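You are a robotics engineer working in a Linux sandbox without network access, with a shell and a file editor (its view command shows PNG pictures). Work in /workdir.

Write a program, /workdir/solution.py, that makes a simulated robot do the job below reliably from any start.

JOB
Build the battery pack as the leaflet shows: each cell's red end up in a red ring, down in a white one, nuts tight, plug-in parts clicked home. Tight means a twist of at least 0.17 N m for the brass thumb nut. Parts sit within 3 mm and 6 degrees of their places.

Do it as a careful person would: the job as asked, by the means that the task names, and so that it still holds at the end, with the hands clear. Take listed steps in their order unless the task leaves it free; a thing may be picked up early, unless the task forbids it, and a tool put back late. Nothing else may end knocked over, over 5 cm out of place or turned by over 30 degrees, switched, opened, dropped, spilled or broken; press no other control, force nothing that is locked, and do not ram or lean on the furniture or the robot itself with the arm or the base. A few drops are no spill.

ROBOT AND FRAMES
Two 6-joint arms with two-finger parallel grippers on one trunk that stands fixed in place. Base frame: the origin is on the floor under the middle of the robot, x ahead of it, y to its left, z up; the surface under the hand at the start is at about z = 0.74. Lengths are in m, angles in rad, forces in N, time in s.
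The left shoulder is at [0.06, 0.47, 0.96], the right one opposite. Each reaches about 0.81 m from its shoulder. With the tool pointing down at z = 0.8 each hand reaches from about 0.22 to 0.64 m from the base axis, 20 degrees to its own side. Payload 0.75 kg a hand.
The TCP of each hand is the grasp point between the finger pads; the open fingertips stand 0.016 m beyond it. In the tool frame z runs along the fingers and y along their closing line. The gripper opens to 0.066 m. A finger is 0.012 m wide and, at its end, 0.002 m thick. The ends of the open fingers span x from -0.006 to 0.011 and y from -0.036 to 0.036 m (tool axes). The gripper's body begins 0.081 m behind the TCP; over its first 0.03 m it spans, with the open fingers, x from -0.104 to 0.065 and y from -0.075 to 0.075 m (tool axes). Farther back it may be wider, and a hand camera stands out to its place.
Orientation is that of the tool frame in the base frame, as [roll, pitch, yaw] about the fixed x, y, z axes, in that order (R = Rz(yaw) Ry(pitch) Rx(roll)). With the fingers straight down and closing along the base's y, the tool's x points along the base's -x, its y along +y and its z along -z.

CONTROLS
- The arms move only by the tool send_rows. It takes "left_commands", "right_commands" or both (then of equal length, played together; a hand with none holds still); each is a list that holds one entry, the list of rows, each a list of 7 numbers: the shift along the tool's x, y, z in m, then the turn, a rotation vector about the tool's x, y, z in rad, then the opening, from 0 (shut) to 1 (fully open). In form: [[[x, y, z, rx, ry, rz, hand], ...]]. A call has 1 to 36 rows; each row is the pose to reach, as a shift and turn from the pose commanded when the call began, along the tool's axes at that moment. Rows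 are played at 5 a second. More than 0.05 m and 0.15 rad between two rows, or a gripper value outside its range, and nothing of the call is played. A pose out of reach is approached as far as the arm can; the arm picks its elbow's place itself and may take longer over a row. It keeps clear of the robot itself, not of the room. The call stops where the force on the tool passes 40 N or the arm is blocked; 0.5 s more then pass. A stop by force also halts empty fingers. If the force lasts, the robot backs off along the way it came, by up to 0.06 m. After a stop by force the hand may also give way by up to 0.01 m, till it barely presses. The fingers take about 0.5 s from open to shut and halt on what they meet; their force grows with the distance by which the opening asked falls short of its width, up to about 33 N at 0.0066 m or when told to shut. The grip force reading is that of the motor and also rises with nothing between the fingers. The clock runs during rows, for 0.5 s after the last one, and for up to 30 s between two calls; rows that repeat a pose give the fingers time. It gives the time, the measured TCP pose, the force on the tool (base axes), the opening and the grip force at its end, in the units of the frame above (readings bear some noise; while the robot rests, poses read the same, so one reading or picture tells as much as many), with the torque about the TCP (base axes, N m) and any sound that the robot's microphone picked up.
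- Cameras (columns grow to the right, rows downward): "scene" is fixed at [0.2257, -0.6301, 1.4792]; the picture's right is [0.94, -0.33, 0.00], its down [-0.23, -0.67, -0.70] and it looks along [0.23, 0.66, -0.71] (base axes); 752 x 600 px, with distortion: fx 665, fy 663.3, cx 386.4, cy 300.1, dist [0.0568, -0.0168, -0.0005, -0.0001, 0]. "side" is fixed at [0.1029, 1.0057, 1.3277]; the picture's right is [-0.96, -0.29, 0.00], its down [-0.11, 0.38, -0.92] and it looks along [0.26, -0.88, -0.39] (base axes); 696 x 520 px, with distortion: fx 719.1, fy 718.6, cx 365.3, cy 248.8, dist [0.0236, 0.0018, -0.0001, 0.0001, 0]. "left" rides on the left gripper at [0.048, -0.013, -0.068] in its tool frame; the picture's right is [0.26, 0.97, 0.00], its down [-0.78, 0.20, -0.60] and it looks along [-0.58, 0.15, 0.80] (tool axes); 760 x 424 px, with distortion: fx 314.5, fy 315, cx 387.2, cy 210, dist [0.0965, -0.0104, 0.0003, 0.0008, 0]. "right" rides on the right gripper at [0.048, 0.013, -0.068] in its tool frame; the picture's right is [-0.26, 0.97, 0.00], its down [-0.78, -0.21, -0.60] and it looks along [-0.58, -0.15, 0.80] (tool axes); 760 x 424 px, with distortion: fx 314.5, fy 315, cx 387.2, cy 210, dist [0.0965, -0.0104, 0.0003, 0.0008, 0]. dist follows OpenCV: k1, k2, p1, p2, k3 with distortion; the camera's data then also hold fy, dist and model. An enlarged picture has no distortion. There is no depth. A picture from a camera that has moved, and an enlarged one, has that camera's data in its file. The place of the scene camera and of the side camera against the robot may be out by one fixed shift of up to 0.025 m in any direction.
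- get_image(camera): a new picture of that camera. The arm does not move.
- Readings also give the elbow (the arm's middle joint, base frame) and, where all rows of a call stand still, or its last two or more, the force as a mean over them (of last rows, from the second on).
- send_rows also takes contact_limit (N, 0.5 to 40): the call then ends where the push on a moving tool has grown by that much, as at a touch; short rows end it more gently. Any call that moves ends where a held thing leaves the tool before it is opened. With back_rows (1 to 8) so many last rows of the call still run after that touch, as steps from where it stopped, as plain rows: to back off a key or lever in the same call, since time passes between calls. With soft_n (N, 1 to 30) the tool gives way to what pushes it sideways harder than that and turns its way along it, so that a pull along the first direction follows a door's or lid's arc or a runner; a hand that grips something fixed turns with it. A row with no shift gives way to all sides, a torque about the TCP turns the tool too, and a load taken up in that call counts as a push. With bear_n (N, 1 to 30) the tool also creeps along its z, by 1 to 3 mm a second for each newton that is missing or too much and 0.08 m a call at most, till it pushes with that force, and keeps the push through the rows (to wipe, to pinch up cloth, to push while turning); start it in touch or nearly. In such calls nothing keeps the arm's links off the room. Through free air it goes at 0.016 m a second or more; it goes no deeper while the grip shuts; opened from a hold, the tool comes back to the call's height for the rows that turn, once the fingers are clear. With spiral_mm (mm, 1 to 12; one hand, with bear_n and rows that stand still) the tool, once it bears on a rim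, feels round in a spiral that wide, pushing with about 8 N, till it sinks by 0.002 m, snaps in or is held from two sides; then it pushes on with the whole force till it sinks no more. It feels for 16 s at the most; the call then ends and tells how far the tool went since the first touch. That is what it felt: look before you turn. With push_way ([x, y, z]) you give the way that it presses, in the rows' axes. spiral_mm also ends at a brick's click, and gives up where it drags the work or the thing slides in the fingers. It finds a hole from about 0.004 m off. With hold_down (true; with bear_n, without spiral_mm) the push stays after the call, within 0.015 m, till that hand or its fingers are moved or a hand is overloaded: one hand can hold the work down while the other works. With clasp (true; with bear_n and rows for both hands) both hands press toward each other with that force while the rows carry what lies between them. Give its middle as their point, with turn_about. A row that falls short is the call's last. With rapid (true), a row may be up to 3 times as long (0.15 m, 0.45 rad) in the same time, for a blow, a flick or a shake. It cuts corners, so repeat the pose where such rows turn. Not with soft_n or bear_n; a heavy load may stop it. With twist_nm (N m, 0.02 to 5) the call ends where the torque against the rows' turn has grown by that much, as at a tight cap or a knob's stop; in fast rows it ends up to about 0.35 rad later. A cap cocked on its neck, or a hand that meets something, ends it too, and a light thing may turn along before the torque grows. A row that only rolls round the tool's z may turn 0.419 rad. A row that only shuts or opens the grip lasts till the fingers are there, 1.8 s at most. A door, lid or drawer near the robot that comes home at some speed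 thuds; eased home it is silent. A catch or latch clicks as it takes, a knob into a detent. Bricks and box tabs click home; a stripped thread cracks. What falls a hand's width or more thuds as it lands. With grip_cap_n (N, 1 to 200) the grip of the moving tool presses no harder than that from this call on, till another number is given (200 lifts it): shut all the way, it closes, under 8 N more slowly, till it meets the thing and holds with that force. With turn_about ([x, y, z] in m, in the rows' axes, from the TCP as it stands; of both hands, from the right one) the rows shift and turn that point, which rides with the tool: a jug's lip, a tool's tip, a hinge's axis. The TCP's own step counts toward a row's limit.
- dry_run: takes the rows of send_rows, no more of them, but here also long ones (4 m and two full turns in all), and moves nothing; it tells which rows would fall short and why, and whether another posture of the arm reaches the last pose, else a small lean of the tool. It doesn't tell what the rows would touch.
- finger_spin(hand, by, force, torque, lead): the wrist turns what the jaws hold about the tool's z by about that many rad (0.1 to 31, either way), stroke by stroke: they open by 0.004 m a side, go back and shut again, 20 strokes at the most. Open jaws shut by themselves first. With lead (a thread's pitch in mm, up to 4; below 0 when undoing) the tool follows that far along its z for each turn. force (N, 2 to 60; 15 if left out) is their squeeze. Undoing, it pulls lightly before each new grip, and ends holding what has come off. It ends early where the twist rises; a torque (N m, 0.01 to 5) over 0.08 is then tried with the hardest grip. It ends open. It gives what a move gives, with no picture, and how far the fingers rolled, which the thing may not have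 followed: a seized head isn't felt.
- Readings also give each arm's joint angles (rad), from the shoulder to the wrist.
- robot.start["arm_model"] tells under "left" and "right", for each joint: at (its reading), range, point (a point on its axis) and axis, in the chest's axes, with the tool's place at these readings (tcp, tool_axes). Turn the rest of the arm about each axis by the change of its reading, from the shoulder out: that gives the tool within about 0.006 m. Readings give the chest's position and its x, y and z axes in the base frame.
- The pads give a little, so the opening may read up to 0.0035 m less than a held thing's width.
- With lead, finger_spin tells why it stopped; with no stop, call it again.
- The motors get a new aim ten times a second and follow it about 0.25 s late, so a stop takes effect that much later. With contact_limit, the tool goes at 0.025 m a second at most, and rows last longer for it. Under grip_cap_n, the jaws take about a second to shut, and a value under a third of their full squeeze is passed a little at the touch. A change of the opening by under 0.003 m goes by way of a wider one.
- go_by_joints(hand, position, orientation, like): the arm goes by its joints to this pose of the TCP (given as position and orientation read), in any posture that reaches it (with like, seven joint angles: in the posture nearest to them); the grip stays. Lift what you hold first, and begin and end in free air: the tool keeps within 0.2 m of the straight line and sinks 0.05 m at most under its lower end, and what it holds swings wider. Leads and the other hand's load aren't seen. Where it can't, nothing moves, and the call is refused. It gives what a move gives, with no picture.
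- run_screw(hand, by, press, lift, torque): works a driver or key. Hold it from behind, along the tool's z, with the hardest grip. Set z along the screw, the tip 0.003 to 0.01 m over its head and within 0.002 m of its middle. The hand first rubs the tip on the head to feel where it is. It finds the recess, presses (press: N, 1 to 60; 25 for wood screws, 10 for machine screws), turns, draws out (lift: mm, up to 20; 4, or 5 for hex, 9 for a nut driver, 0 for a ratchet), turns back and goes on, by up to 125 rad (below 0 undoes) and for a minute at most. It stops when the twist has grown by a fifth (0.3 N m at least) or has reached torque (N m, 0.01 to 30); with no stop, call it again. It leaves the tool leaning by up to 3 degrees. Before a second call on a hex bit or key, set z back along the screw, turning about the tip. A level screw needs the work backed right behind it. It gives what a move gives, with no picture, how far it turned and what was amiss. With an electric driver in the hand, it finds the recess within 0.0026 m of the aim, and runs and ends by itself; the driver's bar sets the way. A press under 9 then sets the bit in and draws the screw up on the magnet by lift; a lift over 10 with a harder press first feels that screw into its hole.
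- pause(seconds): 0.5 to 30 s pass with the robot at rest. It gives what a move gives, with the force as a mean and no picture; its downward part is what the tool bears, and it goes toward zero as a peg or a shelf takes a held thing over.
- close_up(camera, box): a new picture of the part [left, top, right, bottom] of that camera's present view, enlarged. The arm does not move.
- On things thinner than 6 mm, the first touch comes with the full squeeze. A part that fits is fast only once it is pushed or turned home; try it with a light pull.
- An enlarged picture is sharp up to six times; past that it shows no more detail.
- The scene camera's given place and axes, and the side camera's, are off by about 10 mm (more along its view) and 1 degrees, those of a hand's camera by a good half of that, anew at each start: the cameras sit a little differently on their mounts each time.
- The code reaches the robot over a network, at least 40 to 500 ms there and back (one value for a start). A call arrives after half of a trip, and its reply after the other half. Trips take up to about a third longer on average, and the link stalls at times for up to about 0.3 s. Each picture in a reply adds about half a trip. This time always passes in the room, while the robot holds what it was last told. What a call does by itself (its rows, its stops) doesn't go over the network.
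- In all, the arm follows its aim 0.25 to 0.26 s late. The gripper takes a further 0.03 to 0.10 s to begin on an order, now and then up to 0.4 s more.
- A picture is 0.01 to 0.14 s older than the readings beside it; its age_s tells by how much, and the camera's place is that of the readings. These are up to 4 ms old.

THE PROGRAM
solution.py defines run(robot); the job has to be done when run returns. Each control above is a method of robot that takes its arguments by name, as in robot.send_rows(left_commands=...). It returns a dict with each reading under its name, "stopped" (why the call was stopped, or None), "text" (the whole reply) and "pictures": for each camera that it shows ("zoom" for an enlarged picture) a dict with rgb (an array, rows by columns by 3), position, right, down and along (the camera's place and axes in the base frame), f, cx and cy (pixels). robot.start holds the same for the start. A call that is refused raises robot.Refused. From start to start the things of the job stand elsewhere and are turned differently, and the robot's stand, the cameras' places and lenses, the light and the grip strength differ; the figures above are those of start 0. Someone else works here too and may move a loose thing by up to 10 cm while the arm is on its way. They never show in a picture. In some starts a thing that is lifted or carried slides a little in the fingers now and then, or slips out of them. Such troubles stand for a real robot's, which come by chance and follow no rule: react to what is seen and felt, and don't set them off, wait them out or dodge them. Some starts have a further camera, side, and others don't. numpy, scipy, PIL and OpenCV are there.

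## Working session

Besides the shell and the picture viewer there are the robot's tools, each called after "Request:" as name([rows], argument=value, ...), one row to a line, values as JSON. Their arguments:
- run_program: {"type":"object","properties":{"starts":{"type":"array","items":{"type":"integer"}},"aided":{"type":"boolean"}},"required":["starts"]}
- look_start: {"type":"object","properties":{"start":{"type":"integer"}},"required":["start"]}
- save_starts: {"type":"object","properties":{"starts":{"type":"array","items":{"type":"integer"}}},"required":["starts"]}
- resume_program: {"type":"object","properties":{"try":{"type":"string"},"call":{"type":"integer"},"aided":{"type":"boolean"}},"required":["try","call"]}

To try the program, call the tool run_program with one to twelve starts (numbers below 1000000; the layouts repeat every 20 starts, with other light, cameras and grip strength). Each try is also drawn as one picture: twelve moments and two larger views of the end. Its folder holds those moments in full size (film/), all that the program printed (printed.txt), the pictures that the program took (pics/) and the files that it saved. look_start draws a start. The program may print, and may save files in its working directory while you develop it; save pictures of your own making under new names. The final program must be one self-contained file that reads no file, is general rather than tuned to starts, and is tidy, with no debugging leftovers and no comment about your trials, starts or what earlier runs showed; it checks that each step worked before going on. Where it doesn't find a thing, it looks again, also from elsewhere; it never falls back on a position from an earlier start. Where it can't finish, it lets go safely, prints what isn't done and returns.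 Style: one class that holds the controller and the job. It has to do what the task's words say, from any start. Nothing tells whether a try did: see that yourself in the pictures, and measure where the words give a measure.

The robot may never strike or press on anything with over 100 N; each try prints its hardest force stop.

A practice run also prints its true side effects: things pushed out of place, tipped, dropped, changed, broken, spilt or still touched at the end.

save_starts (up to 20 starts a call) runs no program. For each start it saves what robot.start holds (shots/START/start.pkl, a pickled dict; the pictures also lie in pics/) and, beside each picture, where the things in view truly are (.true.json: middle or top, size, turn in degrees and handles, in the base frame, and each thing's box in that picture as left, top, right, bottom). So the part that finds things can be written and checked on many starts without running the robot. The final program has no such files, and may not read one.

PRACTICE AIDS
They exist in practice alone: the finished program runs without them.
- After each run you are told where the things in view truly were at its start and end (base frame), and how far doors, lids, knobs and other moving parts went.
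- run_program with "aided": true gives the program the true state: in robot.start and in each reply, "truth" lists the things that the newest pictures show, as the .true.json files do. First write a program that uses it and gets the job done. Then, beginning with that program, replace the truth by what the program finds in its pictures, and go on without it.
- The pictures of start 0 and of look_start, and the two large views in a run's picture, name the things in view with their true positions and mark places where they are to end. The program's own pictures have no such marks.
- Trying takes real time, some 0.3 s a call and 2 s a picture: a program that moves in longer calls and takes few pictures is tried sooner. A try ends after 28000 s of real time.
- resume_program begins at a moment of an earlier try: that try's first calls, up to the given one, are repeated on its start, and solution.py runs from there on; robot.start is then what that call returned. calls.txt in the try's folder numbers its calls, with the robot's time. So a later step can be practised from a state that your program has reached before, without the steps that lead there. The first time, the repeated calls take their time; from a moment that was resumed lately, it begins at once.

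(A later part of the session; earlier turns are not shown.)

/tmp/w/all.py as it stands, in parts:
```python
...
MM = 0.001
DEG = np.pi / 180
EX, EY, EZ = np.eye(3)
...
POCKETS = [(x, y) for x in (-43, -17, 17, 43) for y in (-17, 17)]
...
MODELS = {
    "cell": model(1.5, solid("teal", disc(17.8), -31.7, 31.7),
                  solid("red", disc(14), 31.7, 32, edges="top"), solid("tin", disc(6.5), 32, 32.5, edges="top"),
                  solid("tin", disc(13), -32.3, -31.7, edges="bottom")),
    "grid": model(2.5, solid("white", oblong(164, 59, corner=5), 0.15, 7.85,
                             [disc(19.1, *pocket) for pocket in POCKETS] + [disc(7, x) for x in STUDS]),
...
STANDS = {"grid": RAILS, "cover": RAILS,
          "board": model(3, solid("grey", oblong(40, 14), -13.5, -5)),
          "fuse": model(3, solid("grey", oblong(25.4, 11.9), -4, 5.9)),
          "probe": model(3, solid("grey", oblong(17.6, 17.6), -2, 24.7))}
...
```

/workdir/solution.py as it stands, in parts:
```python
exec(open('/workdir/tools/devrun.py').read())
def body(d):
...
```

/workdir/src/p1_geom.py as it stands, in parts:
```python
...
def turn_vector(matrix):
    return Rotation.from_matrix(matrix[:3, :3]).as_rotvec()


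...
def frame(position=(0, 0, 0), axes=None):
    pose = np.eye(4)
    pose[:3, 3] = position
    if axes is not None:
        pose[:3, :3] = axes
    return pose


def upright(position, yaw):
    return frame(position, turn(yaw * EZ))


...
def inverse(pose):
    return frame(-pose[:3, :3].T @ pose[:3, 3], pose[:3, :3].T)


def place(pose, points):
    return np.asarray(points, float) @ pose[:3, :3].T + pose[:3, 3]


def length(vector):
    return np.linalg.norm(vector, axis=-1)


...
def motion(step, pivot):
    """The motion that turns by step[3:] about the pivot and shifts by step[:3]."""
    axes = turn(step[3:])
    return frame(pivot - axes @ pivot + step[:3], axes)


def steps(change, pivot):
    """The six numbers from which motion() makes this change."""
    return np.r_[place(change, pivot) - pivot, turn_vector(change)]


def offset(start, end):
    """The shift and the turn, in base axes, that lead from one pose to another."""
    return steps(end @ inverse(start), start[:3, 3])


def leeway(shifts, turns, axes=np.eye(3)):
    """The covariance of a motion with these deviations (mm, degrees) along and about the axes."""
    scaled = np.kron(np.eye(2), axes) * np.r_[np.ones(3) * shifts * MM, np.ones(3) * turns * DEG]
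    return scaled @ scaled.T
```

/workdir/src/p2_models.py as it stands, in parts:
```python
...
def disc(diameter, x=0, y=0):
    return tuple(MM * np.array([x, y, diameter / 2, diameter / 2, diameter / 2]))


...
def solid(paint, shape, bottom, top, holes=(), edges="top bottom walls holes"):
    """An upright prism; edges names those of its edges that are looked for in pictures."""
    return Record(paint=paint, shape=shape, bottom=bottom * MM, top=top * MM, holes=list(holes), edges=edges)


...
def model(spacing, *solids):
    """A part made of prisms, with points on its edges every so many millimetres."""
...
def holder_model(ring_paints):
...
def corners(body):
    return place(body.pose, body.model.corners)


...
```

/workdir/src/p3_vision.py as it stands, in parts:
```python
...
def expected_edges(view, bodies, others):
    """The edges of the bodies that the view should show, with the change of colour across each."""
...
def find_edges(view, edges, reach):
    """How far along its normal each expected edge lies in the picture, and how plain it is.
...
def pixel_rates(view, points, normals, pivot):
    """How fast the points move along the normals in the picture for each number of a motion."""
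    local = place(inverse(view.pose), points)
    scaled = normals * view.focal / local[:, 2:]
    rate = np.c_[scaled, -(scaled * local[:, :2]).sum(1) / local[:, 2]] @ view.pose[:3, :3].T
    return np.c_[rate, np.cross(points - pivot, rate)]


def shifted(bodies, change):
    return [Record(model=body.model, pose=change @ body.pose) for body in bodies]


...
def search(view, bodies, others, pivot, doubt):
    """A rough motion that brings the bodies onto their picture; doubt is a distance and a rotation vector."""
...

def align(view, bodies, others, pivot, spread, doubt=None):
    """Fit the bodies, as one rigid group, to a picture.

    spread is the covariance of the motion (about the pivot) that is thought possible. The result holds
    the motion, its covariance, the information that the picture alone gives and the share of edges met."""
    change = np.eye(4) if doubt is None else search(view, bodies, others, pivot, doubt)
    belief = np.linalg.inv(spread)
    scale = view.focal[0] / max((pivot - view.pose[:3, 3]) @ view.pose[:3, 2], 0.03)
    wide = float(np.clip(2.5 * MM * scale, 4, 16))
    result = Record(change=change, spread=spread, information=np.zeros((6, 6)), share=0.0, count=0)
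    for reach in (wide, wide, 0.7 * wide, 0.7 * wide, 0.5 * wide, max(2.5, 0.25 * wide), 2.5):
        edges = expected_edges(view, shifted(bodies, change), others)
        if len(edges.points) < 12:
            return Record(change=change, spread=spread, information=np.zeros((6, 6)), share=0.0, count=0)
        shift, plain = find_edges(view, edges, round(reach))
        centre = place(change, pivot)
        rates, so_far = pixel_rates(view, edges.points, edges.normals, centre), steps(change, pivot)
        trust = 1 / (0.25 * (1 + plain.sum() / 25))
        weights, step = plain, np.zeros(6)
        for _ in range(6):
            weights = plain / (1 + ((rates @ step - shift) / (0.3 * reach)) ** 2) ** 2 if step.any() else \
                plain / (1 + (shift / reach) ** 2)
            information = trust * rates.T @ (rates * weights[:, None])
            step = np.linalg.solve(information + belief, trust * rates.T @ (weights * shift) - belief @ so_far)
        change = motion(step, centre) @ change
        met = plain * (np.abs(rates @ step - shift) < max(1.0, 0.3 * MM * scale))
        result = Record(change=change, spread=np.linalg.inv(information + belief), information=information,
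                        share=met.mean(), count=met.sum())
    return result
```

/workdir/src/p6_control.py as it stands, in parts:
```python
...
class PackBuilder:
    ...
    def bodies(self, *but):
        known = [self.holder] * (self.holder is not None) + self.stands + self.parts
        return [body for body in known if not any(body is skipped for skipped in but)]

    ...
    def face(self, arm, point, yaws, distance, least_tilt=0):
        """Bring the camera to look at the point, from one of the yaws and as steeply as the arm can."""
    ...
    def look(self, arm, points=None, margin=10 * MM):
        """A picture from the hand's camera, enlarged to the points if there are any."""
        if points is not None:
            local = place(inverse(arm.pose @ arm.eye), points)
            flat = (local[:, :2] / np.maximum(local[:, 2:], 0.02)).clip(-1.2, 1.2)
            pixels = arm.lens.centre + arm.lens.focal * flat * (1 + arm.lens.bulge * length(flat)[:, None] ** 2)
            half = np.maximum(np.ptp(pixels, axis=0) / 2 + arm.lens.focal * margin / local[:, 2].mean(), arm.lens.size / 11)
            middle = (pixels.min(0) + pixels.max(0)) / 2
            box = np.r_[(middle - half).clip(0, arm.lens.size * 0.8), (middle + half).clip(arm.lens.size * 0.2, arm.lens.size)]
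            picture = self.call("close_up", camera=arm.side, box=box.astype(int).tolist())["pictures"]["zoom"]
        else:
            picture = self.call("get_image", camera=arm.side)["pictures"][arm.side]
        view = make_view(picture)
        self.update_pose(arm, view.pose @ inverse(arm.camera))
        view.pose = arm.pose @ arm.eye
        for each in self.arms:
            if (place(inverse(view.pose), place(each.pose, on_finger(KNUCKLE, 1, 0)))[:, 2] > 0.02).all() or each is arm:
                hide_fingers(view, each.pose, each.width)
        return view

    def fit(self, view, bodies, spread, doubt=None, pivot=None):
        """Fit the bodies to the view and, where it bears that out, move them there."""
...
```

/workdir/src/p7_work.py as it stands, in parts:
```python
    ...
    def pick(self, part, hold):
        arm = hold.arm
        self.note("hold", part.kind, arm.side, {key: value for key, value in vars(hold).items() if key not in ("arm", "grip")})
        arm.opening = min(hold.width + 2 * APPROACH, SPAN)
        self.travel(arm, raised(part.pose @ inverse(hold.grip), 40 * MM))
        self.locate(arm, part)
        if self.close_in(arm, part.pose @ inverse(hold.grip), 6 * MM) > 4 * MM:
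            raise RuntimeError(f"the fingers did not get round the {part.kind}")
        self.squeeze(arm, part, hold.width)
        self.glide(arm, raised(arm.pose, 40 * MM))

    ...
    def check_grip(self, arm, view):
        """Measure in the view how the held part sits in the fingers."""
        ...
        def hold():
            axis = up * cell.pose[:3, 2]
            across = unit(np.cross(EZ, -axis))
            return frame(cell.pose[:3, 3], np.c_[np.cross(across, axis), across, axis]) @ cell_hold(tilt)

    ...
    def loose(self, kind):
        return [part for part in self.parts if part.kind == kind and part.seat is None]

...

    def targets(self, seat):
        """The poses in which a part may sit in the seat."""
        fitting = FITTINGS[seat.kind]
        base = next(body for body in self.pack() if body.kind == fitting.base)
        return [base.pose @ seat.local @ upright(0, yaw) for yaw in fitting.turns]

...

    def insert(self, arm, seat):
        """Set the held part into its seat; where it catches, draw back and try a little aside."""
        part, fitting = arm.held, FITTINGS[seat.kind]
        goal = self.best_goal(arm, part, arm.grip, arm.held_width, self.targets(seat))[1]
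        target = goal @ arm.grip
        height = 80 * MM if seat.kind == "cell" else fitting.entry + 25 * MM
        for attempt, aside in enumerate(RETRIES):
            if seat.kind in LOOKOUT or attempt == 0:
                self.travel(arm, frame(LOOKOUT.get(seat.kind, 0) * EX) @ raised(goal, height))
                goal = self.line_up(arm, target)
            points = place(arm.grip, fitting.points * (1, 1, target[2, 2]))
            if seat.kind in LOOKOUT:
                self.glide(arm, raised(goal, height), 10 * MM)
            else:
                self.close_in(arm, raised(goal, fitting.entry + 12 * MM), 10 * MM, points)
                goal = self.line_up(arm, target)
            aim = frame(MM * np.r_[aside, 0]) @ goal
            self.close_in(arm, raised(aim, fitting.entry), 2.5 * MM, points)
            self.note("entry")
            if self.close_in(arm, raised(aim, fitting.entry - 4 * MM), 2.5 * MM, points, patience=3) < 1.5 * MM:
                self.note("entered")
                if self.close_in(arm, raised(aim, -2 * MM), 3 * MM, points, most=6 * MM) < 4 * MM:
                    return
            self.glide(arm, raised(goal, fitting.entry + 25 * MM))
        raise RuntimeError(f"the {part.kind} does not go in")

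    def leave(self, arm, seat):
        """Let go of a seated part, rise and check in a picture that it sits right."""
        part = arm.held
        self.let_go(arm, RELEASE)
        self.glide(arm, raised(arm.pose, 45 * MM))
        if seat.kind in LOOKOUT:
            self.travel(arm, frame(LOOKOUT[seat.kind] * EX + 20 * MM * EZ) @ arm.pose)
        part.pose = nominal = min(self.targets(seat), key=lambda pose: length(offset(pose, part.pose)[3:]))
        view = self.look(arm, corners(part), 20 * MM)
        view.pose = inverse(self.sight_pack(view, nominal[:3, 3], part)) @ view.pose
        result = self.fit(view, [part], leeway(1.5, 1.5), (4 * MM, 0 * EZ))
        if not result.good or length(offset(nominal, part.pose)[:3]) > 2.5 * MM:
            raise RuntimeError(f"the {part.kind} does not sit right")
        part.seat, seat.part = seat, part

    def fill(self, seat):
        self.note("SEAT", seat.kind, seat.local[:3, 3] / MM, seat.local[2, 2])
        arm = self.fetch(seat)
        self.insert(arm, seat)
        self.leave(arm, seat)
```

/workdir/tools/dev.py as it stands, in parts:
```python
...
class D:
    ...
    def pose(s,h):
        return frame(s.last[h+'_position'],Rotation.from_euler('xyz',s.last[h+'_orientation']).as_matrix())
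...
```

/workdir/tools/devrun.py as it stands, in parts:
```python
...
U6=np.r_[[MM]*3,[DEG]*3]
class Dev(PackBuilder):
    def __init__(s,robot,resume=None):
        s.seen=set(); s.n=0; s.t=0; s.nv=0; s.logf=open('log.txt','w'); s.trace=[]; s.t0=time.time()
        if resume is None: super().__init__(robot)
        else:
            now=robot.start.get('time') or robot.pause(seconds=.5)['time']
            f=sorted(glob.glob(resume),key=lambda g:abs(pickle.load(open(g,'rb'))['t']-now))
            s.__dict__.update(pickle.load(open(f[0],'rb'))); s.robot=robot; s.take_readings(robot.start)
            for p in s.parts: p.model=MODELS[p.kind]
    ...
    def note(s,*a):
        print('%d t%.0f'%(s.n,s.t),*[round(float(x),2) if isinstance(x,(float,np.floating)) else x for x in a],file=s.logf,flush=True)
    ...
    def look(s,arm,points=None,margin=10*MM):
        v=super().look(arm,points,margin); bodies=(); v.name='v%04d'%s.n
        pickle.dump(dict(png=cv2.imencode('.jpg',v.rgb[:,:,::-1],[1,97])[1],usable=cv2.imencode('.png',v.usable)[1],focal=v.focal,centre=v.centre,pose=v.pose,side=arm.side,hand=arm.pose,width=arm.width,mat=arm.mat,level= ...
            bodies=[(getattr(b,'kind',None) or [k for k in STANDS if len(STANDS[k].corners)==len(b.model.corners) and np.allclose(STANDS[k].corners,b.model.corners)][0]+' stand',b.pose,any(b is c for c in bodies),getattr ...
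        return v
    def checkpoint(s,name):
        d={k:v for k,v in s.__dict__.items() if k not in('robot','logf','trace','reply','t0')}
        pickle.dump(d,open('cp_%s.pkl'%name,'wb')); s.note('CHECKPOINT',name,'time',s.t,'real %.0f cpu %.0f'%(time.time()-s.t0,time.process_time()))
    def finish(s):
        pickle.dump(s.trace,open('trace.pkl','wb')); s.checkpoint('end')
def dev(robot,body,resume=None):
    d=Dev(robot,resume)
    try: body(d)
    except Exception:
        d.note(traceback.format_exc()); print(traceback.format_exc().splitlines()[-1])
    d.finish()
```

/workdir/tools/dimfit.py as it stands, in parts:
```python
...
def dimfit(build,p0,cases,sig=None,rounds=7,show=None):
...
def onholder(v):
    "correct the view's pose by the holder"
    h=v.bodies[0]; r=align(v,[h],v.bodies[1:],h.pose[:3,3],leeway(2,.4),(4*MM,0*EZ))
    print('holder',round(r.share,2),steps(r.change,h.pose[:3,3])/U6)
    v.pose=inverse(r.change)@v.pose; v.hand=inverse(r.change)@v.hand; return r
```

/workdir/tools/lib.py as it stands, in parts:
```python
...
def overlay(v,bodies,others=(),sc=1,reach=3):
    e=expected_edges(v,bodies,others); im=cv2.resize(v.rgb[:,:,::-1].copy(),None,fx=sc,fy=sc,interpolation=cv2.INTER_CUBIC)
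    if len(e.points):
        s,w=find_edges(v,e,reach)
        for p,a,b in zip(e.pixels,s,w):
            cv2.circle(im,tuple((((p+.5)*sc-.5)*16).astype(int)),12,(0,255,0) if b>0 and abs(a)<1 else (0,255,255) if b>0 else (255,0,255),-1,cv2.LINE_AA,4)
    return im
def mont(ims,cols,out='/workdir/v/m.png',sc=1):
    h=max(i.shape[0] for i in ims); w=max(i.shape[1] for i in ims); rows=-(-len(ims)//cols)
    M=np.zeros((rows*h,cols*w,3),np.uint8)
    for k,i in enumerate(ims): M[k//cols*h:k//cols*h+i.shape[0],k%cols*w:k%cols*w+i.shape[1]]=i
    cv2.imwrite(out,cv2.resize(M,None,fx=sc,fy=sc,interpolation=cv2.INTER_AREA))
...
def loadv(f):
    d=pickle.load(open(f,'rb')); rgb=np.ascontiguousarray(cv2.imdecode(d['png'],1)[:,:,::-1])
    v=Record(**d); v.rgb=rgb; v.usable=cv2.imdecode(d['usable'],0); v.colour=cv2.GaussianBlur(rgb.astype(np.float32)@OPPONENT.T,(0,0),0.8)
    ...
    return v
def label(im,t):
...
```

```bash
cd /workdir; python3 - <<'E'
p='src/p3_vision.py'; s=open(p).read()
a=s.index('def align(')
s=s[:a]+'''def align(view, bodies, others, pivot, spread, doubt=None):
    """Fit the bodies, as one rigid group, to a picture.

    spread is the covariance of the motion (about the pivot) that is thought possible. The result holds
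    the motion, its covariance, and the number and the share of the expected edges that were met."""
    change = np.eye(4) if doubt is None else search(view, bodies, others, pivot, doubt)
    belief = np.linalg.inv(spread)
    scale = view.focal[0] / max((pivot - view.pose[:3, 3]) @ view.pose[:3, 2], 0.03)
    wide = float(np.clip(2.5 * MM * scale, 4, 16))
    for reach in (wide, wide, 0.7 * wide, 0.7 * wide, 0.5 * wide, max(2.5, 0.3 * wide), max(2.5, 0.3 * wide)):
        edges = expected_edges(view, shifted(bodies, change), others)
        if len(edges.points) < 12:
            return Record(change=np.eye(4), spread=spread, share=0.0, count=0)
        shift, plain = find_edges(view, edges, round(reach))
        centre = place(change, pivot)
        rates, so_far = pixel_rates(view, edges.points, edges.normals, centre), steps(change, pivot)
        trust, weights = 1 / (0.25 * (1 + plain.sum() / 25)), plain / (1 + (shift / reach) ** 2)
        for _ in range(6):
            information = trust * rates.T @ (rates * weights[:, None])
            step = np.linalg.solve(information + belief, trust * rates.T @ (weights * shift) - belief @ so_far)
            weights = plain / (1 + ((rates @ step - shift) / (0.3 * reach)) ** 2) ** 2
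        change = motion(step, centre) @ change
    met = plain * (np.abs(rates @ step - shift) < max(1.0, 0.5 * MM * scale))
    return Record(change=change, spread=np.linalg.inv(information + belief), share=met.mean(), count=met.sum())
'''
open(p,'w').write(s)
p='tools/devrun.py'; s=open(p).read()
s=s.replace('''class Dev(PackBuilder):''','''def kind_of(b): return getattr(b,'kind',None) or [k for k in STANDS if len(STANDS[k].corners)==len(b.model.corners) and np.allclose(STANDS[k].corners,b.model.corners)][0]+' stand'
FITS=[]; align0=align
def align(view,bodies,others,pivot,spread,doubt=None):
    r=align0(view,bodies,others,pivot,spread,doubt)
    pack=lambda bs:[(kind_of(b),b.pose,getattr(b,'paints',None) or ['white']*8) for b in bs]
    FITS.append(dict(view=view.name,pose=view.pose,bodies=pack(bodies),others=pack(others),pivot=pivot,spread=spread,doubt=doubt,result=vars(r).copy(),why=sys._getframe(2).f_code.co_name))
    return r
class Dev(PackBuilder):''')
s=s.replace("pickle.dump(s.trace,open('trace.pkl','wb'));","pickle.dump(s.trace,open('trace.pkl','wb')); pickle.dump(FITS,open('fits.pkl','wb'));")
open(p,'w').write(s)
E
cat >> tools/lib.py <<'E'
def unpack(bs): return [Record(kind=k,pose=p,paints=pt,model=holder_model(pt) if k=='holder' else STANDS[k[:-6]] if k.endswith('stand') else MODELS[k]) for k,p,pt in bs]
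def loadfits(run):
    run='/workdir/runs/'+run; out=[]
    for f in pickle.load(open(run+'/fits.pkl','rb')):
        f=Record(**f); f.file='%s/%s.pkl'%(run,f.view); f.n=int(f.view[1:]); f.kind=f.bodies[0][0]; out.append(f)
    return out
def fitcase(f):
    v=loadv(f.file); v.pose=f.pose; return v,unpack(f.bodies),unpack(f.others)
E
cat > /tmp/t.py <<'E'
exec(open('/workdir/tools/lib.py').read())
ims=[]
for n in (419,429,432,444,471,474):
    v=loadv('/workdir/runs/017_start4/v%04d.pkl'%n)
    h=v.bodies[0]; 
    def nominal(b):
        l=inverse(h.pose)@b.pose
        if b.kind=='cell' and l[2,3]>.03:
            p=min(POCKETS,key=lambda p:length(np.array(p)*MM-l[:2,3])); u=np.sign(l[2,2]); b.pose=h.pose@frame(MM*np.r_[p,42.8],np.diag([1,u,u])); return True
        if b.kind=='grid': b.pose=h.pose@frame(62*MM*EZ); return True
        if b.kind=='plate' and abs(l[2,3]-.075)<.003: b.pose=h.pose@frame(MM*np.array([30*np.sign(l[0,3]),0,75])); return True
    pack=[h]+[b for b in v.bodies[1:] if nominal(b)]
    rest=[b for b in v.bodies if not any(b is c for c in pack)]
    piv=place(h.pose,[0,0,.075])
    r=align(v,pack,rest,piv,leeway(1.5,.3),(4*MM,0*EZ)); print(n,round(r.share,2),steps(r.change,piv)/U6)
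    for b in pack: b.pose=r.change@b.pose
    ims.append(label(overlay(v,pack,rest,reach=5),str(n)))
    for b in pack:
        r=align(v,[b],[c for c in v.bodies if c is not b],b.pose[:3,3],leeway(.6,.3))
        if r.count>12: print('    ',b.kind,round(r.share,2),round(r.count),steps(r.change,b.pose[:3,3])/U6)
mont(ims,2,sc=.95)
E
python3 /tmp/t.py
```

```text
419 0.79 [-0.48  0.13 -0.05  0.11 -0.01  0.02]
     holder 0.75 133 [ 0.02  0.16 -0.2  -0.01 -0.07 -0.04]
     cell 0.68 47 [0.05 0.14 0.18 0.07 0.1  0.  ]
     cell 0.82 17 [-0.06  0.05 -0.13 -0.08 -0.   -0.  ]
     cell 0.72 59 [-0.3   0.07 -0.37  0.05  0.13  0.  ]
     cell 0.9 50 [-0.24 -0.01 -0.1  -0.05 -0.13 -0.  ]
     cell 0.8 57 [ 0.12  0.19  0.05 -0.01  0.01  0.  ]
     cell 0.71 46 [-0.05  0.05  0.31  0.15 -0.24 -0.  ]
     cell 0.78 47 [ 0.02  0.14  0.18  0.04 -0.12 -0.  ]
     cell 0.85 52 [-0.14 -0.14 -0.42  0.02 -0.06 -0.  ]
     grid 0.9 230 [ 0.06 -0.25  0.07 -0.01 -0.2   0.04]
429 0.66 [-0.1   0.08 -0.14  0.06 -0.17 -0.04]
     holder 0.77 22 [ 0.24  0.35  0.   -0.01  0.16 -0.07]
     cell 0.59 17 [-0.22  0.09 -0.28 -0.05 -0.02 -0.  ]
     cell 0.95 37 [-0.12  0.22 -0.39 -0.07 -0.02 -0.  ]
     cell 0.49 27 [ 0.26  0.19 -0.02 -0.01  0.12  0.  ]
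     cell 0.75 44 [ 0.03 -0.    0.12 -0.09 -0.16 -0.  ]
     cell 0.69 36 [ 0.02  0.17  0.13  0.03 -0.13 -0.  ]
     cell 0.62 36 [-0.34 -0.1  -0.39  0.01  0.02  0.  ]
     grid 0.72 103 [ 0.22 -0.16 -0.18  0.03 -0.05  0.08]
432 0.48 [ 0.05  0.38  0.23 -0.16  0.06 -0.13]
     holder 0.47 13 [ 0.29  0.44 -0.   -0.    0.19 -0.09]
     cell 0.63 17 [ 0.08 -0.1   0.23 -0.16 -0.11  0.  ]
     cell 0.4 31 [-0.53  0.08 -0.17  0.06 -0.09  0.  ]
     cell 0.76 17 [-0.18  0.22 -0.53 -0.06 -0.01  0.  ]
     cell 0.3 20 [-0.07 -0.01  0.37 -0.   -0.14  0.  ]
     cell 0.76 39 [-0.03  0.    0.12 -0.1  -0.25  0.  ]
     grid 0.68 90 [ 0.07 -0.11 -0.16  0.15 -0.05  0.05]
444 0.75 [0.23 0.06 0.2  0.23 0.16 0.29]
     holder 0.78 20 [ 0.63  0.3  -0.   -0.23  0.16 -0.2 ]
     cell 0.84 45 [-0.1   0.17  0.21 -0.2  -0.38 -0.  ]
     plate 0.9 168 [ 0.05 -0.05  0.03 -0.29 -0.03 -0.04]
     grid 0.85 92 [-0.06  0.54 -0.41 -0.14 -0.32 -0.07]
471 0.58 [ 0.18  0.28 -0.42  0.09 -0.15 -0.09]
     holder 0.71 23 [ 0.08 -0.17 -0.07  0.08  0.11  0.1 ]
     cell 0.59 33 [ 0.07 -0.01  0.13  0.    0.05  0.  ]
     cell 0.59 42 [-0.19  0.15  0.29 -0.05 -0.07 -0.  ]
     plate 0.55 83 [-0.13 -0.13  0.26  0.06 -0.05  0.22]
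     grid 0.72 93 [-0.51  0.22  0.28 -0.13 -0.15  0.36]
474 0.4 [ 0.22  0.26 -0.48 -0.01 -0.25 -0.05]
     holder 0.68 17 [ 0.16 -0.14 -0.14  0.1   0.14  0.05]
     cell 0.33 16 [-0.06  0.14 -0.09 -0.03  0.02 -0.  ]
     plate 0.4 43 [-0.64 -0.86  0.8  -0.01 -0.22  0.45]
     grid 0.64 68 [-0.45  0.37  0.36 -0.13 -0.12  0.25]
```

View /workdir/v/m.png

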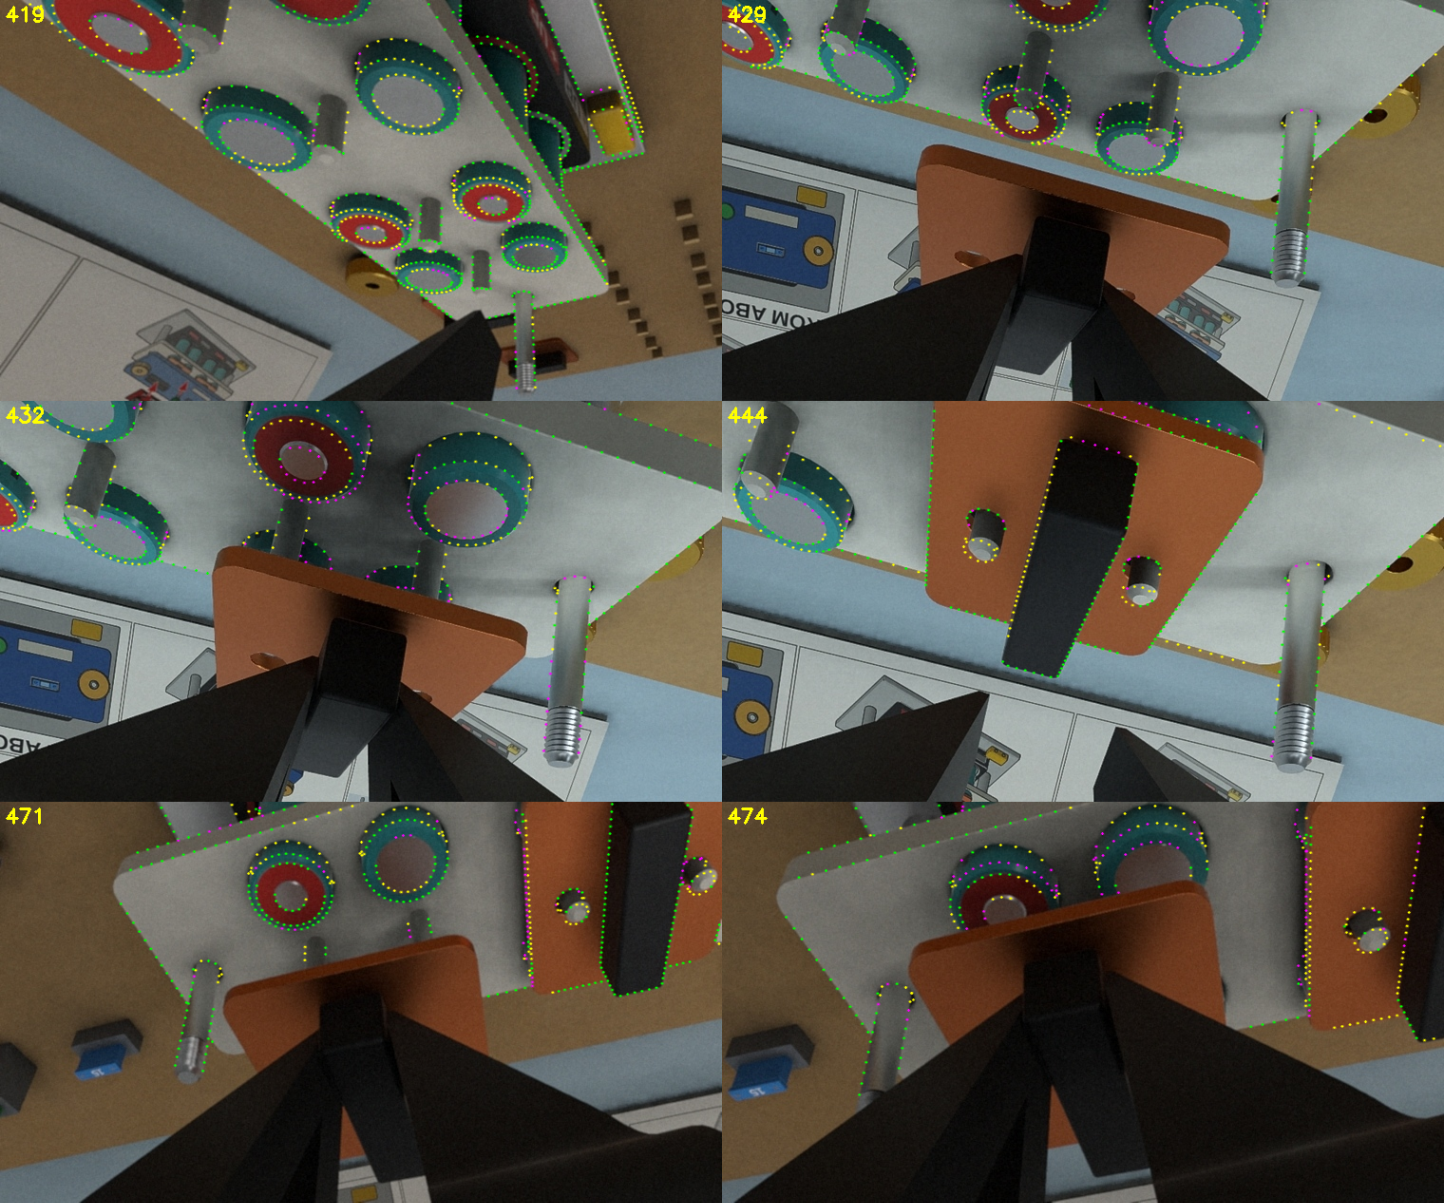

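```bash
cd /workdir; cat tools/dimfit.py; python3 - <<'E'
exec(open('/workdir/tools/lib.py').read())
ims=[]
for n in (51,53,63,72,76,90,114,119,133,148,163,193):
    v=loadv('/workdir/runs/017_start4/v%04d.pkl'%n); ims.append(label(v.rgb[:,:,::-1].copy(),str(n)))
mont(ims,3,sc=.62)
E
```

```text
# joint fit of model dimensions; cases: (view, body pose, spread about the body's origin, others)
def dimfit(build,p0,cases,sig=None,rounds=7,show=None):
    names=list(p0); p=np.array([p0[k] for k in names],float); P0=p.copy(); n=len(p)
    sig=np.array([(sig or {}).get(k,1.5) for k in names])
    mk=lambda q:build(**dict(zip(names,q)))
    poses=[c[1].copy() for c in cases]
    for it in range(rounds):
        m=mk(p); ms=[mk(p+1e-4*e) for e in np.eye(n)]
        N=n+6*len(cases); H=np.zeros((N,N)); g=np.zeros(N); H[:n,:n]=np.diag(sig**-2.); g[:n]=-(p-P0)/sig**2; shares=[]
        for i,(v,T0,spread,others) in enumerate(cases):
            T=poses[i]; b=Record(model=m,pose=T); sl=slice(n+6*i,n+6*i+6)
            B=np.linalg.inv(spread); H[sl,sl]+=B; g[sl]-=B@offset(T0,T)
            e=expected_edges(v,[b],others)
            if len(e.points)<10: continue
            reach=[10,8,6,4,3,3,3,3,3,3][it]
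            s,w=find_edges(v,e,reach); shares.append((w*(abs(s)<1)).mean()); w=w/(1+(s/(.5*reach))**2)
            eye=place(inverse(T),v.pose[:3,3]); c0=contours(m,eye)[0]
            J=np.zeros((len(s),N))
            for k,mm in enumerate(ms):
                c1=contours(mm,eye)[0]
                if len(c1)==len(c0): J[:,k]=((project(v,place(T,c1[e.index]))-e.pixels)*e.normals).sum(1)/1e-4
            J[:,sl]=pixel_rates(v,e.points,e.normals,T[:3,3]); t=1/(.25*(1+w.sum()/25))
            H+=t*J.T@(J*w[:,None]); g+=t*J.T@(w*s)
        d=np.linalg.solve(H,g); p+=d[:n]
        poses=[motion(d[n+6*i:n+6*i+6],T[:3,3])@T for i,T in enumerate(poses)]
    C=np.sqrt(np.diag(np.linalg.inv(H)))
    print(', '.join('%s=%.2f(%.2f)'%x for x in zip(names,p,C))); print('shares',np.array(shares))
    for c,T in zip(cases,poses): print(offset(c[1],T)/U6)
    if show: mont([overlay(c[0],[Record(model=mk(p),pose=T)],c[3]) for c,T in zip(cases,poses)],show[0],sc=show[1])
    return poses
def onholder(v):
    "correct the view's pose by the holder"
    h=v.bodies[0]; r=align(v,[h],v.bodies[1:],h.pose[:3,3],leeway(2,.4),(4*MM,0*EZ))
    print('holder',round(r.share,2),steps(r.change,h.pose[:3,3])/U6)
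    v.pose=inverse(r.change)@v.pose; v.hand=inverse(r.change)@v.hand; return r
```

View /workdir/v/m.png

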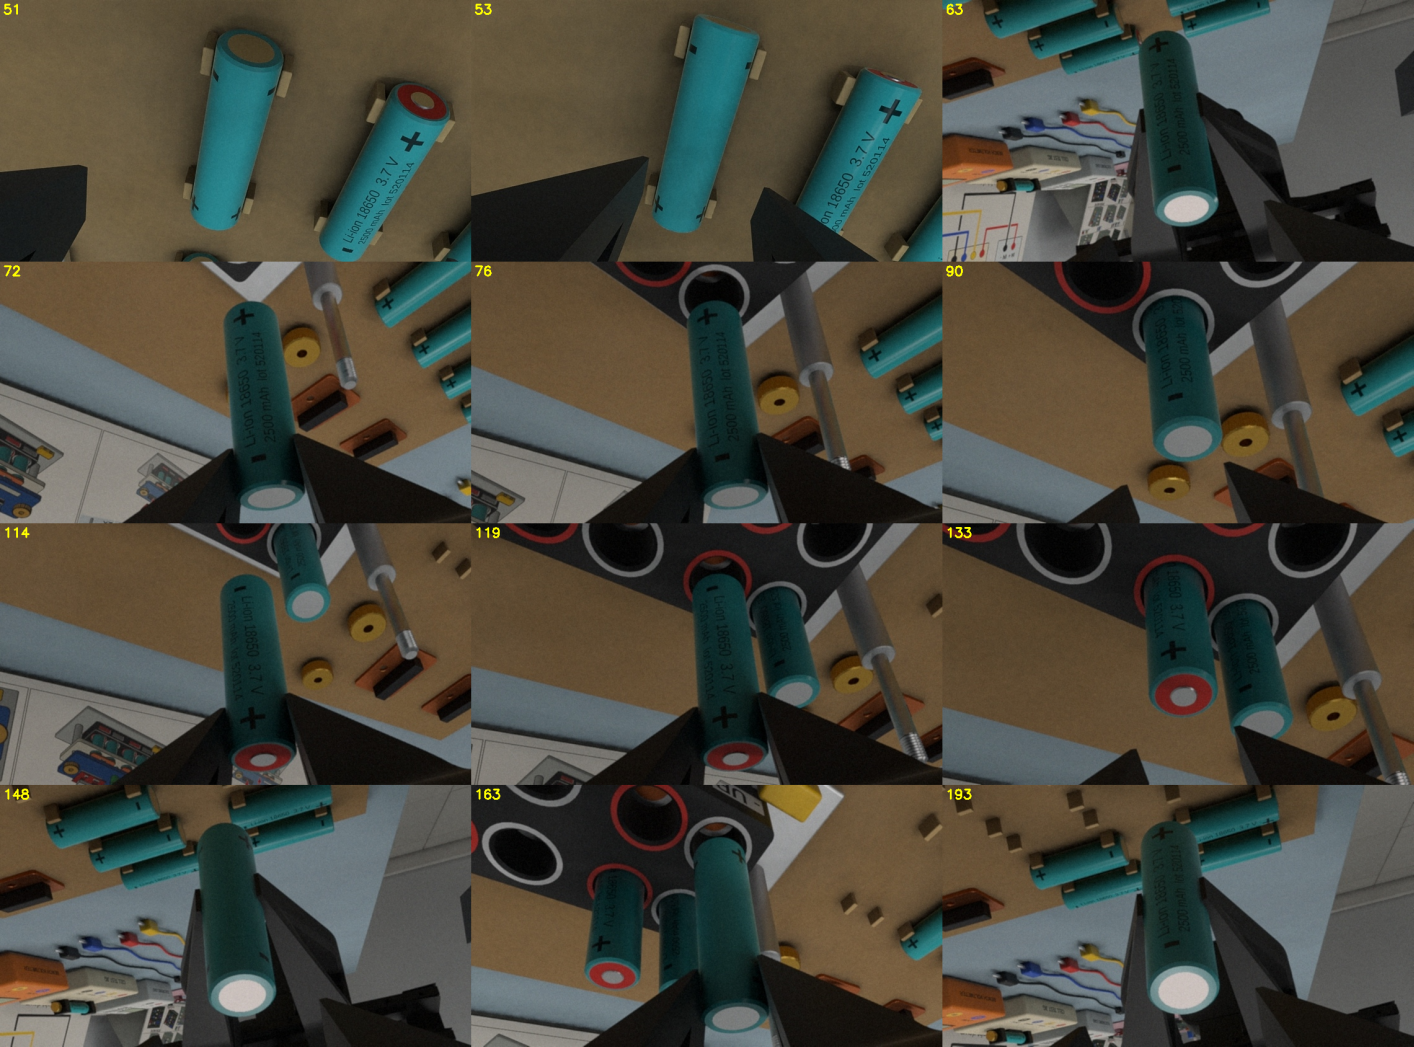

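```bash
cd /workdir; cat > /tmp/t.py <<'E'
exec(open('/workdir/tools/lib.py').read()); exec(open('/workdir/tools/dimfit.py').read())
import re
log=open('/workdir/runs/017_start4/log.txt').read().split('\n')
cases=[]
for i,l in enumerate(log):
    m=re.search(r'fit v(\d+) cell',l)
    if not m or int(m[1])<52: continue
    nxt=log[i+1]
    v=loadv('/workdir/runs/017_start4/v%s.pkl'%m[1])
    cells=[b for b in v.bodies if b.kind=='cell']
    held=min(cells,key=lambda b:length(b.pose[:3,3]-v.hand[:3,3]))
    if 'red end [' in nxt: continue
    others=[b for b in v.bodies if b is not held]
    if 'grip' in nxt:
        ax=v.hand[:3,:3]; sp=leeway((2,.2,2),(.3,3,.3),ax)
    elif 'CHECK' in nxt:
        onholder(v); h=v.bodies[0]; l=inverse(h.pose)@held.pose; p=min(POCKETS,key=lambda p:length(np.array(p)*MM-l[:2,3])); u=np.sign(l[2,2]); held.pose=h.pose@frame(MM*np.r_[p,43],np.diag([1,u,u])); sp=leeway((.4,.4,.1),.7)
    elif 'red end' in nxt: sp=leeway(2,2)
    else: sp=leeway((2,2,.8),(.3,.3,2))
    r=align(v,[held],others,held.pose[:3,3],sp)
    cases.append((v,held.pose if 'CHECK' in nxt else r.change@held.pose,sp,others))
def build(d,h,dr,hr,db,hb,ds,hs): return model(1.5, solid("teal", disc(d), -h, h), solid("teal",disc(16.2),-32.2,32.2,edges=""),
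                  solid("red", disc(dr), 32, hr, edges="top"), solid("steel", disc(db), 32.3, hb, edges="top"),
                  solid("steel", disc(ds), -hs, -31.5, edges="bottom"))
import io,contextlib
f=io.StringIO()
with contextlib.redirect_stdout(f): dimfit(build,dict(d=18.25,h=31.3,dr=15,hr=32.5,db=6.8,hb=33,ds=12.7,hs=32.5),cases)
print('\n'.join(f.getvalue().split('\n')[:4]))
E
python3 /tmp/t.py | grep -v ^holder
```

```text
d=18.29(0.01), h=31.50(0.04), dr=15.08(0.05), hr=32.17(0.05), db=6.73(0.08), hb=32.71(0.07), ds=12.75(0.08), hs=32.28(0.07)
shares [0.7  0.54 0.62 0.49 0.55 0.53 0.4  0.62 0.5  0.46 0.81 0.39 0.45 0.33 0.41 0.61 0.27 0.59 0.5  0.52 0.62 0.27 0.43 0.4  0.46 0.59 0.34 0.6  0.37 0.66 0.73 0.32 0.43 0.48 0.55 0.65 0.33 0.24 0.33
 0.57]
[-0.02 -0.01 -0.03  0.    0.13  0.03]
```

```bash
cd /workdir; python3 - <<'E'
p='src/p7_work.py'; s=open(p).read()
a=s.index('    def targets('); b=s.index('    def insert(')
s=s[:a]+'''    def base(self, kind):
        """What carries a part of this kind."""
        return next(body for body in self.pack() if body.kind == FITTINGS[kind].base)

    def targets(self, seat):
        """The poses in which a part may sit in the seat."""
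        return [self.base(seat.kind).pose @ seat.local @ upright(0, yaw) for yaw in FITTINGS[seat.kind].turns]

    def sight_pack(self, view, part, pivot):
        """The small motion that takes what carries the part from where it is reckoned to where the view shows it."""
        change = np.eye(4)
        for group, spread, doubt in ((self.pack(part), leeway(1.5, 0.3), (4 * MM, 0 * EZ)),
                                     ([self.base(part.kind)], leeway((0.5, 0.5, 0.3), (0.1, 0.1, 0.3)), None)):
            result = align(view, shifted(group, change), self.bodies(*group), pivot, spread, doubt)
            self.note("pack", view.name, result.share, round(result.count), steps(result.change, pivot) / U6, np.sqrt(np.diag(result.spread)) / U6)
            if result.share > 0.4 and result.count > 15:
                change = result.change @ change
            elif doubt:
                return None
        return change

    def line_up(self, arm, target):
        """Look at the held part and the pack; gives the hand's pose that sets the part on the target."""
        part = arm.held
        around = target[:3, 3] + 28 * MM * np.array([EX, -EX, EY, -EY]) - (part.kind == "cell") * 11 * MM * EZ
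        view = self.look(arm, np.r_[corners(part), place(target, part.model.corners), around], 5 * MM)
        self.check_grip(arm, view)
        if len(FITTINGS[part.kind].turns) > 2:
            target = target @ upright(0, turn_vector(inverse(target) @ part.pose)[2])
        change = self.sight_pack(view, part, target[:3, 3])
        return (target if change is None else change @ target) @ inverse(arm.grip)

'''+s[b:]
s=s.replace('''        view.pose = inverse(self.sight_pack(view, nominal[:3, 3], part)) @ view.pose
        result = self.fit(view, [part], leeway(1.5, 1.5), (4 * MM, 0 * EZ))
        if not result.good or length(offset(nominal, part.pose)[:3]) > 2.5 * MM:
            raise RuntimeError(f"the {part.kind} does not sit right")
        part.seat, seat.part = seat, part''','''        change = self.sight_pack(view, part, nominal[:3, 3])
        view.pose = view.pose if change is None else inverse(change) @ view.pose
        result = self.fit(view, [part], leeway(1.5, 1.5), (4 * MM, 0 * EZ))
        if not result.good or length(offset(nominal, part.pose)[:3]) > 2.5 * MM:
            raise RuntimeError(f"the {part.kind} does not sit right")
        part.pose, part.seat, seat.part = nominal, seat, part''')
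s=s.replace('''{key: value for key, value in vars(hold).items() if key not in ("arm", "grip")}''','''hold.merit, hold.width / MM, getattr(hold, "tilt", 0) / DEG, getattr(hold, "yaw", 0) / DEG, getattr(hold, "middle", 0) / MM''')
open(p,'w').write(s)
p='src/p6_control.py'; s=open(p).read()
s=s.replace('''            half = np.maximum(np.ptp(pixels, axis=0) / 2 + arm.lens.focal * margin / local[:, 2].mean(), arm.lens.size / 11)
''','''            scale = arm.lens.focal / local[:, 2].mean()
            half = np.maximum(np.ptp(pixels, axis=0) / 2 + scale * margin, arm.lens.size * scale * MM / 12)
''')
open(p,'w').write(s)
p='tools/devrun.py'; s=open(p).read()
s=s.replace("    return r\nclass Dev","    return r\nshifted0=shifted\ndef shifted(bodies,change): return [Record(**{**vars(b),'pose':change@b.pose}) for b in bodies]\nclass Dev")
open(p,'w').write(s)
E
cat > solution.py <<'E'
exec(open('/workdir/tools/devrun.py').read())
def body(d):
    for k,s in enumerate(d.seats[:12]):
        if s.part is None: d.fill(s); d.checkpoint('seat%d'%k)
    # close-ups
    R,L=d.right,d.left
    cover=d.base('board')
    for yaw,tilt in ((20,20),(45,35),(80,35)):
        d.face(R,place(cover.pose,[0,0,.01]),[yaw*DEG],.16,tilt*DEG); d.look(R)
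        for x in (-36,0,33,72): d.look(R,place(cover.pose,MM*np.array([[x-20,-15,8],[x+20,20,17]])),2*MM)
    for kind in ('board','fuse','probe'):
        p=d.loose(kind)[0]
        for yaw,tilt in ((0,25),(40,45),(-15,45)):
            if d.face(R,p.pose[:3,3],[yaw*DEG],.15,tilt*DEG): d.look(R,corners(p),4*MM); d.note(kind)
def run(robot): dev(robot,body,'/workdir/runs/017_start4/cp_*.pkl')
E
```

```text
(no output)
```

Request:
resume_program(try="017_start4", call=444)

```text
start 4: the program ran to its end; ended at 923 s after 97 calls; force stops 0; side effects: none; picture: runs/018_start4/film.png
truly, at the start (base frame, m): teal lithium cell middle [0.375, 0.245, 0.757], turned 90.0 degrees; teal lithium cell middle [0.375, 0.195, 0.757], turned 90.0 degrees; teal lithium cell middle [0.375, 0.145, 0.757], turned 90.0 degrees; teal lithium cell middle [0.375, 0.095, 0.757], turned 90.0 degrees; teal lithium cell middle [0.475, 0.245, 0.757], turned 90.0 degrees; teal lithium cell middle [0.475, 0.195, 0.757], turned 90.0 degrees; teal lithium cell middle [0.475, 0.145, 0.757], turned 90.0 degrees; teal lithium cell middle [0.475, 0.095, 0.757], turned 90.0 degrees; cell spacer grid middle [0.365, -0.272, 0.769], turned -90.0 degrees; copper contact plate middle [0.585, 0.225, 0.756], turned -90.0 degrees; copper contact plate middle [0.585, 0.14, 0.756], turned -90.0 degrees; battery pack cover middle [0.46, -0.272, 0.767], turned -90.0 degrees; brass thumb nut middle [0.555, 0.078, 0.754], turned 90.0 degrees; brass thumb nut middle [0.61, 0.078, 0.754], turned 90.0 degrees; green temperature probe middle [0.57, -0.262, 0.772], turned -90.0 degrees; blue blade fuse middle [0.57, -0.21, 0.761], turned -90.0 degrees
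truly, at the end (base frame, m): teal lithium cell middle [0.488, -0.067, 0.791], turned 134.0 degrees; teal lithium cell middle [0.488, -0.033, 0.791], turned 148.0 degrees; teal lithium cell middle [0.488, -0.006, 0.791], turned -44.0 degrees; teal lithium cell middle [0.522, -0.006, 0.791], turned 151.0 degrees; teal lithium cell middle [0.488, -0.092, 0.791], turned 179.0 degrees; teal lithium cell middle [0.522, -0.093, 0.791], turned -29.0 degrees; teal lithium cell middle [0.522, -0.067, 0.791], turned 136.0 degrees; teal lithium cell middle [0.522, -0.032, 0.791], turned -46.0 degrees; cell spacer grid middle [0.505, -0.049, 0.821], turned 90.0 degrees; copper contact plate middle [0.505, -0.079, 0.831], turned 90.0 degrees; copper contact plate middle [0.505, -0.02, 0.831], turned -90.0 degrees; battery pack cover middle [0.506, -0.049, 0.847], turned -90.0 degrees; brass thumb nut middle [0.555, 0.078, 0.754], turned 90.0 degrees; brass thumb nut middle [0.61, 0.078, 0.754], turned 90.0 degrees; green temperature probe middle [0.57, -0.262, 0.772], turned -90.0 degrees; blue blade fuse middle [0.57, -0.21, 0.761], turned -90.0 degrees
```

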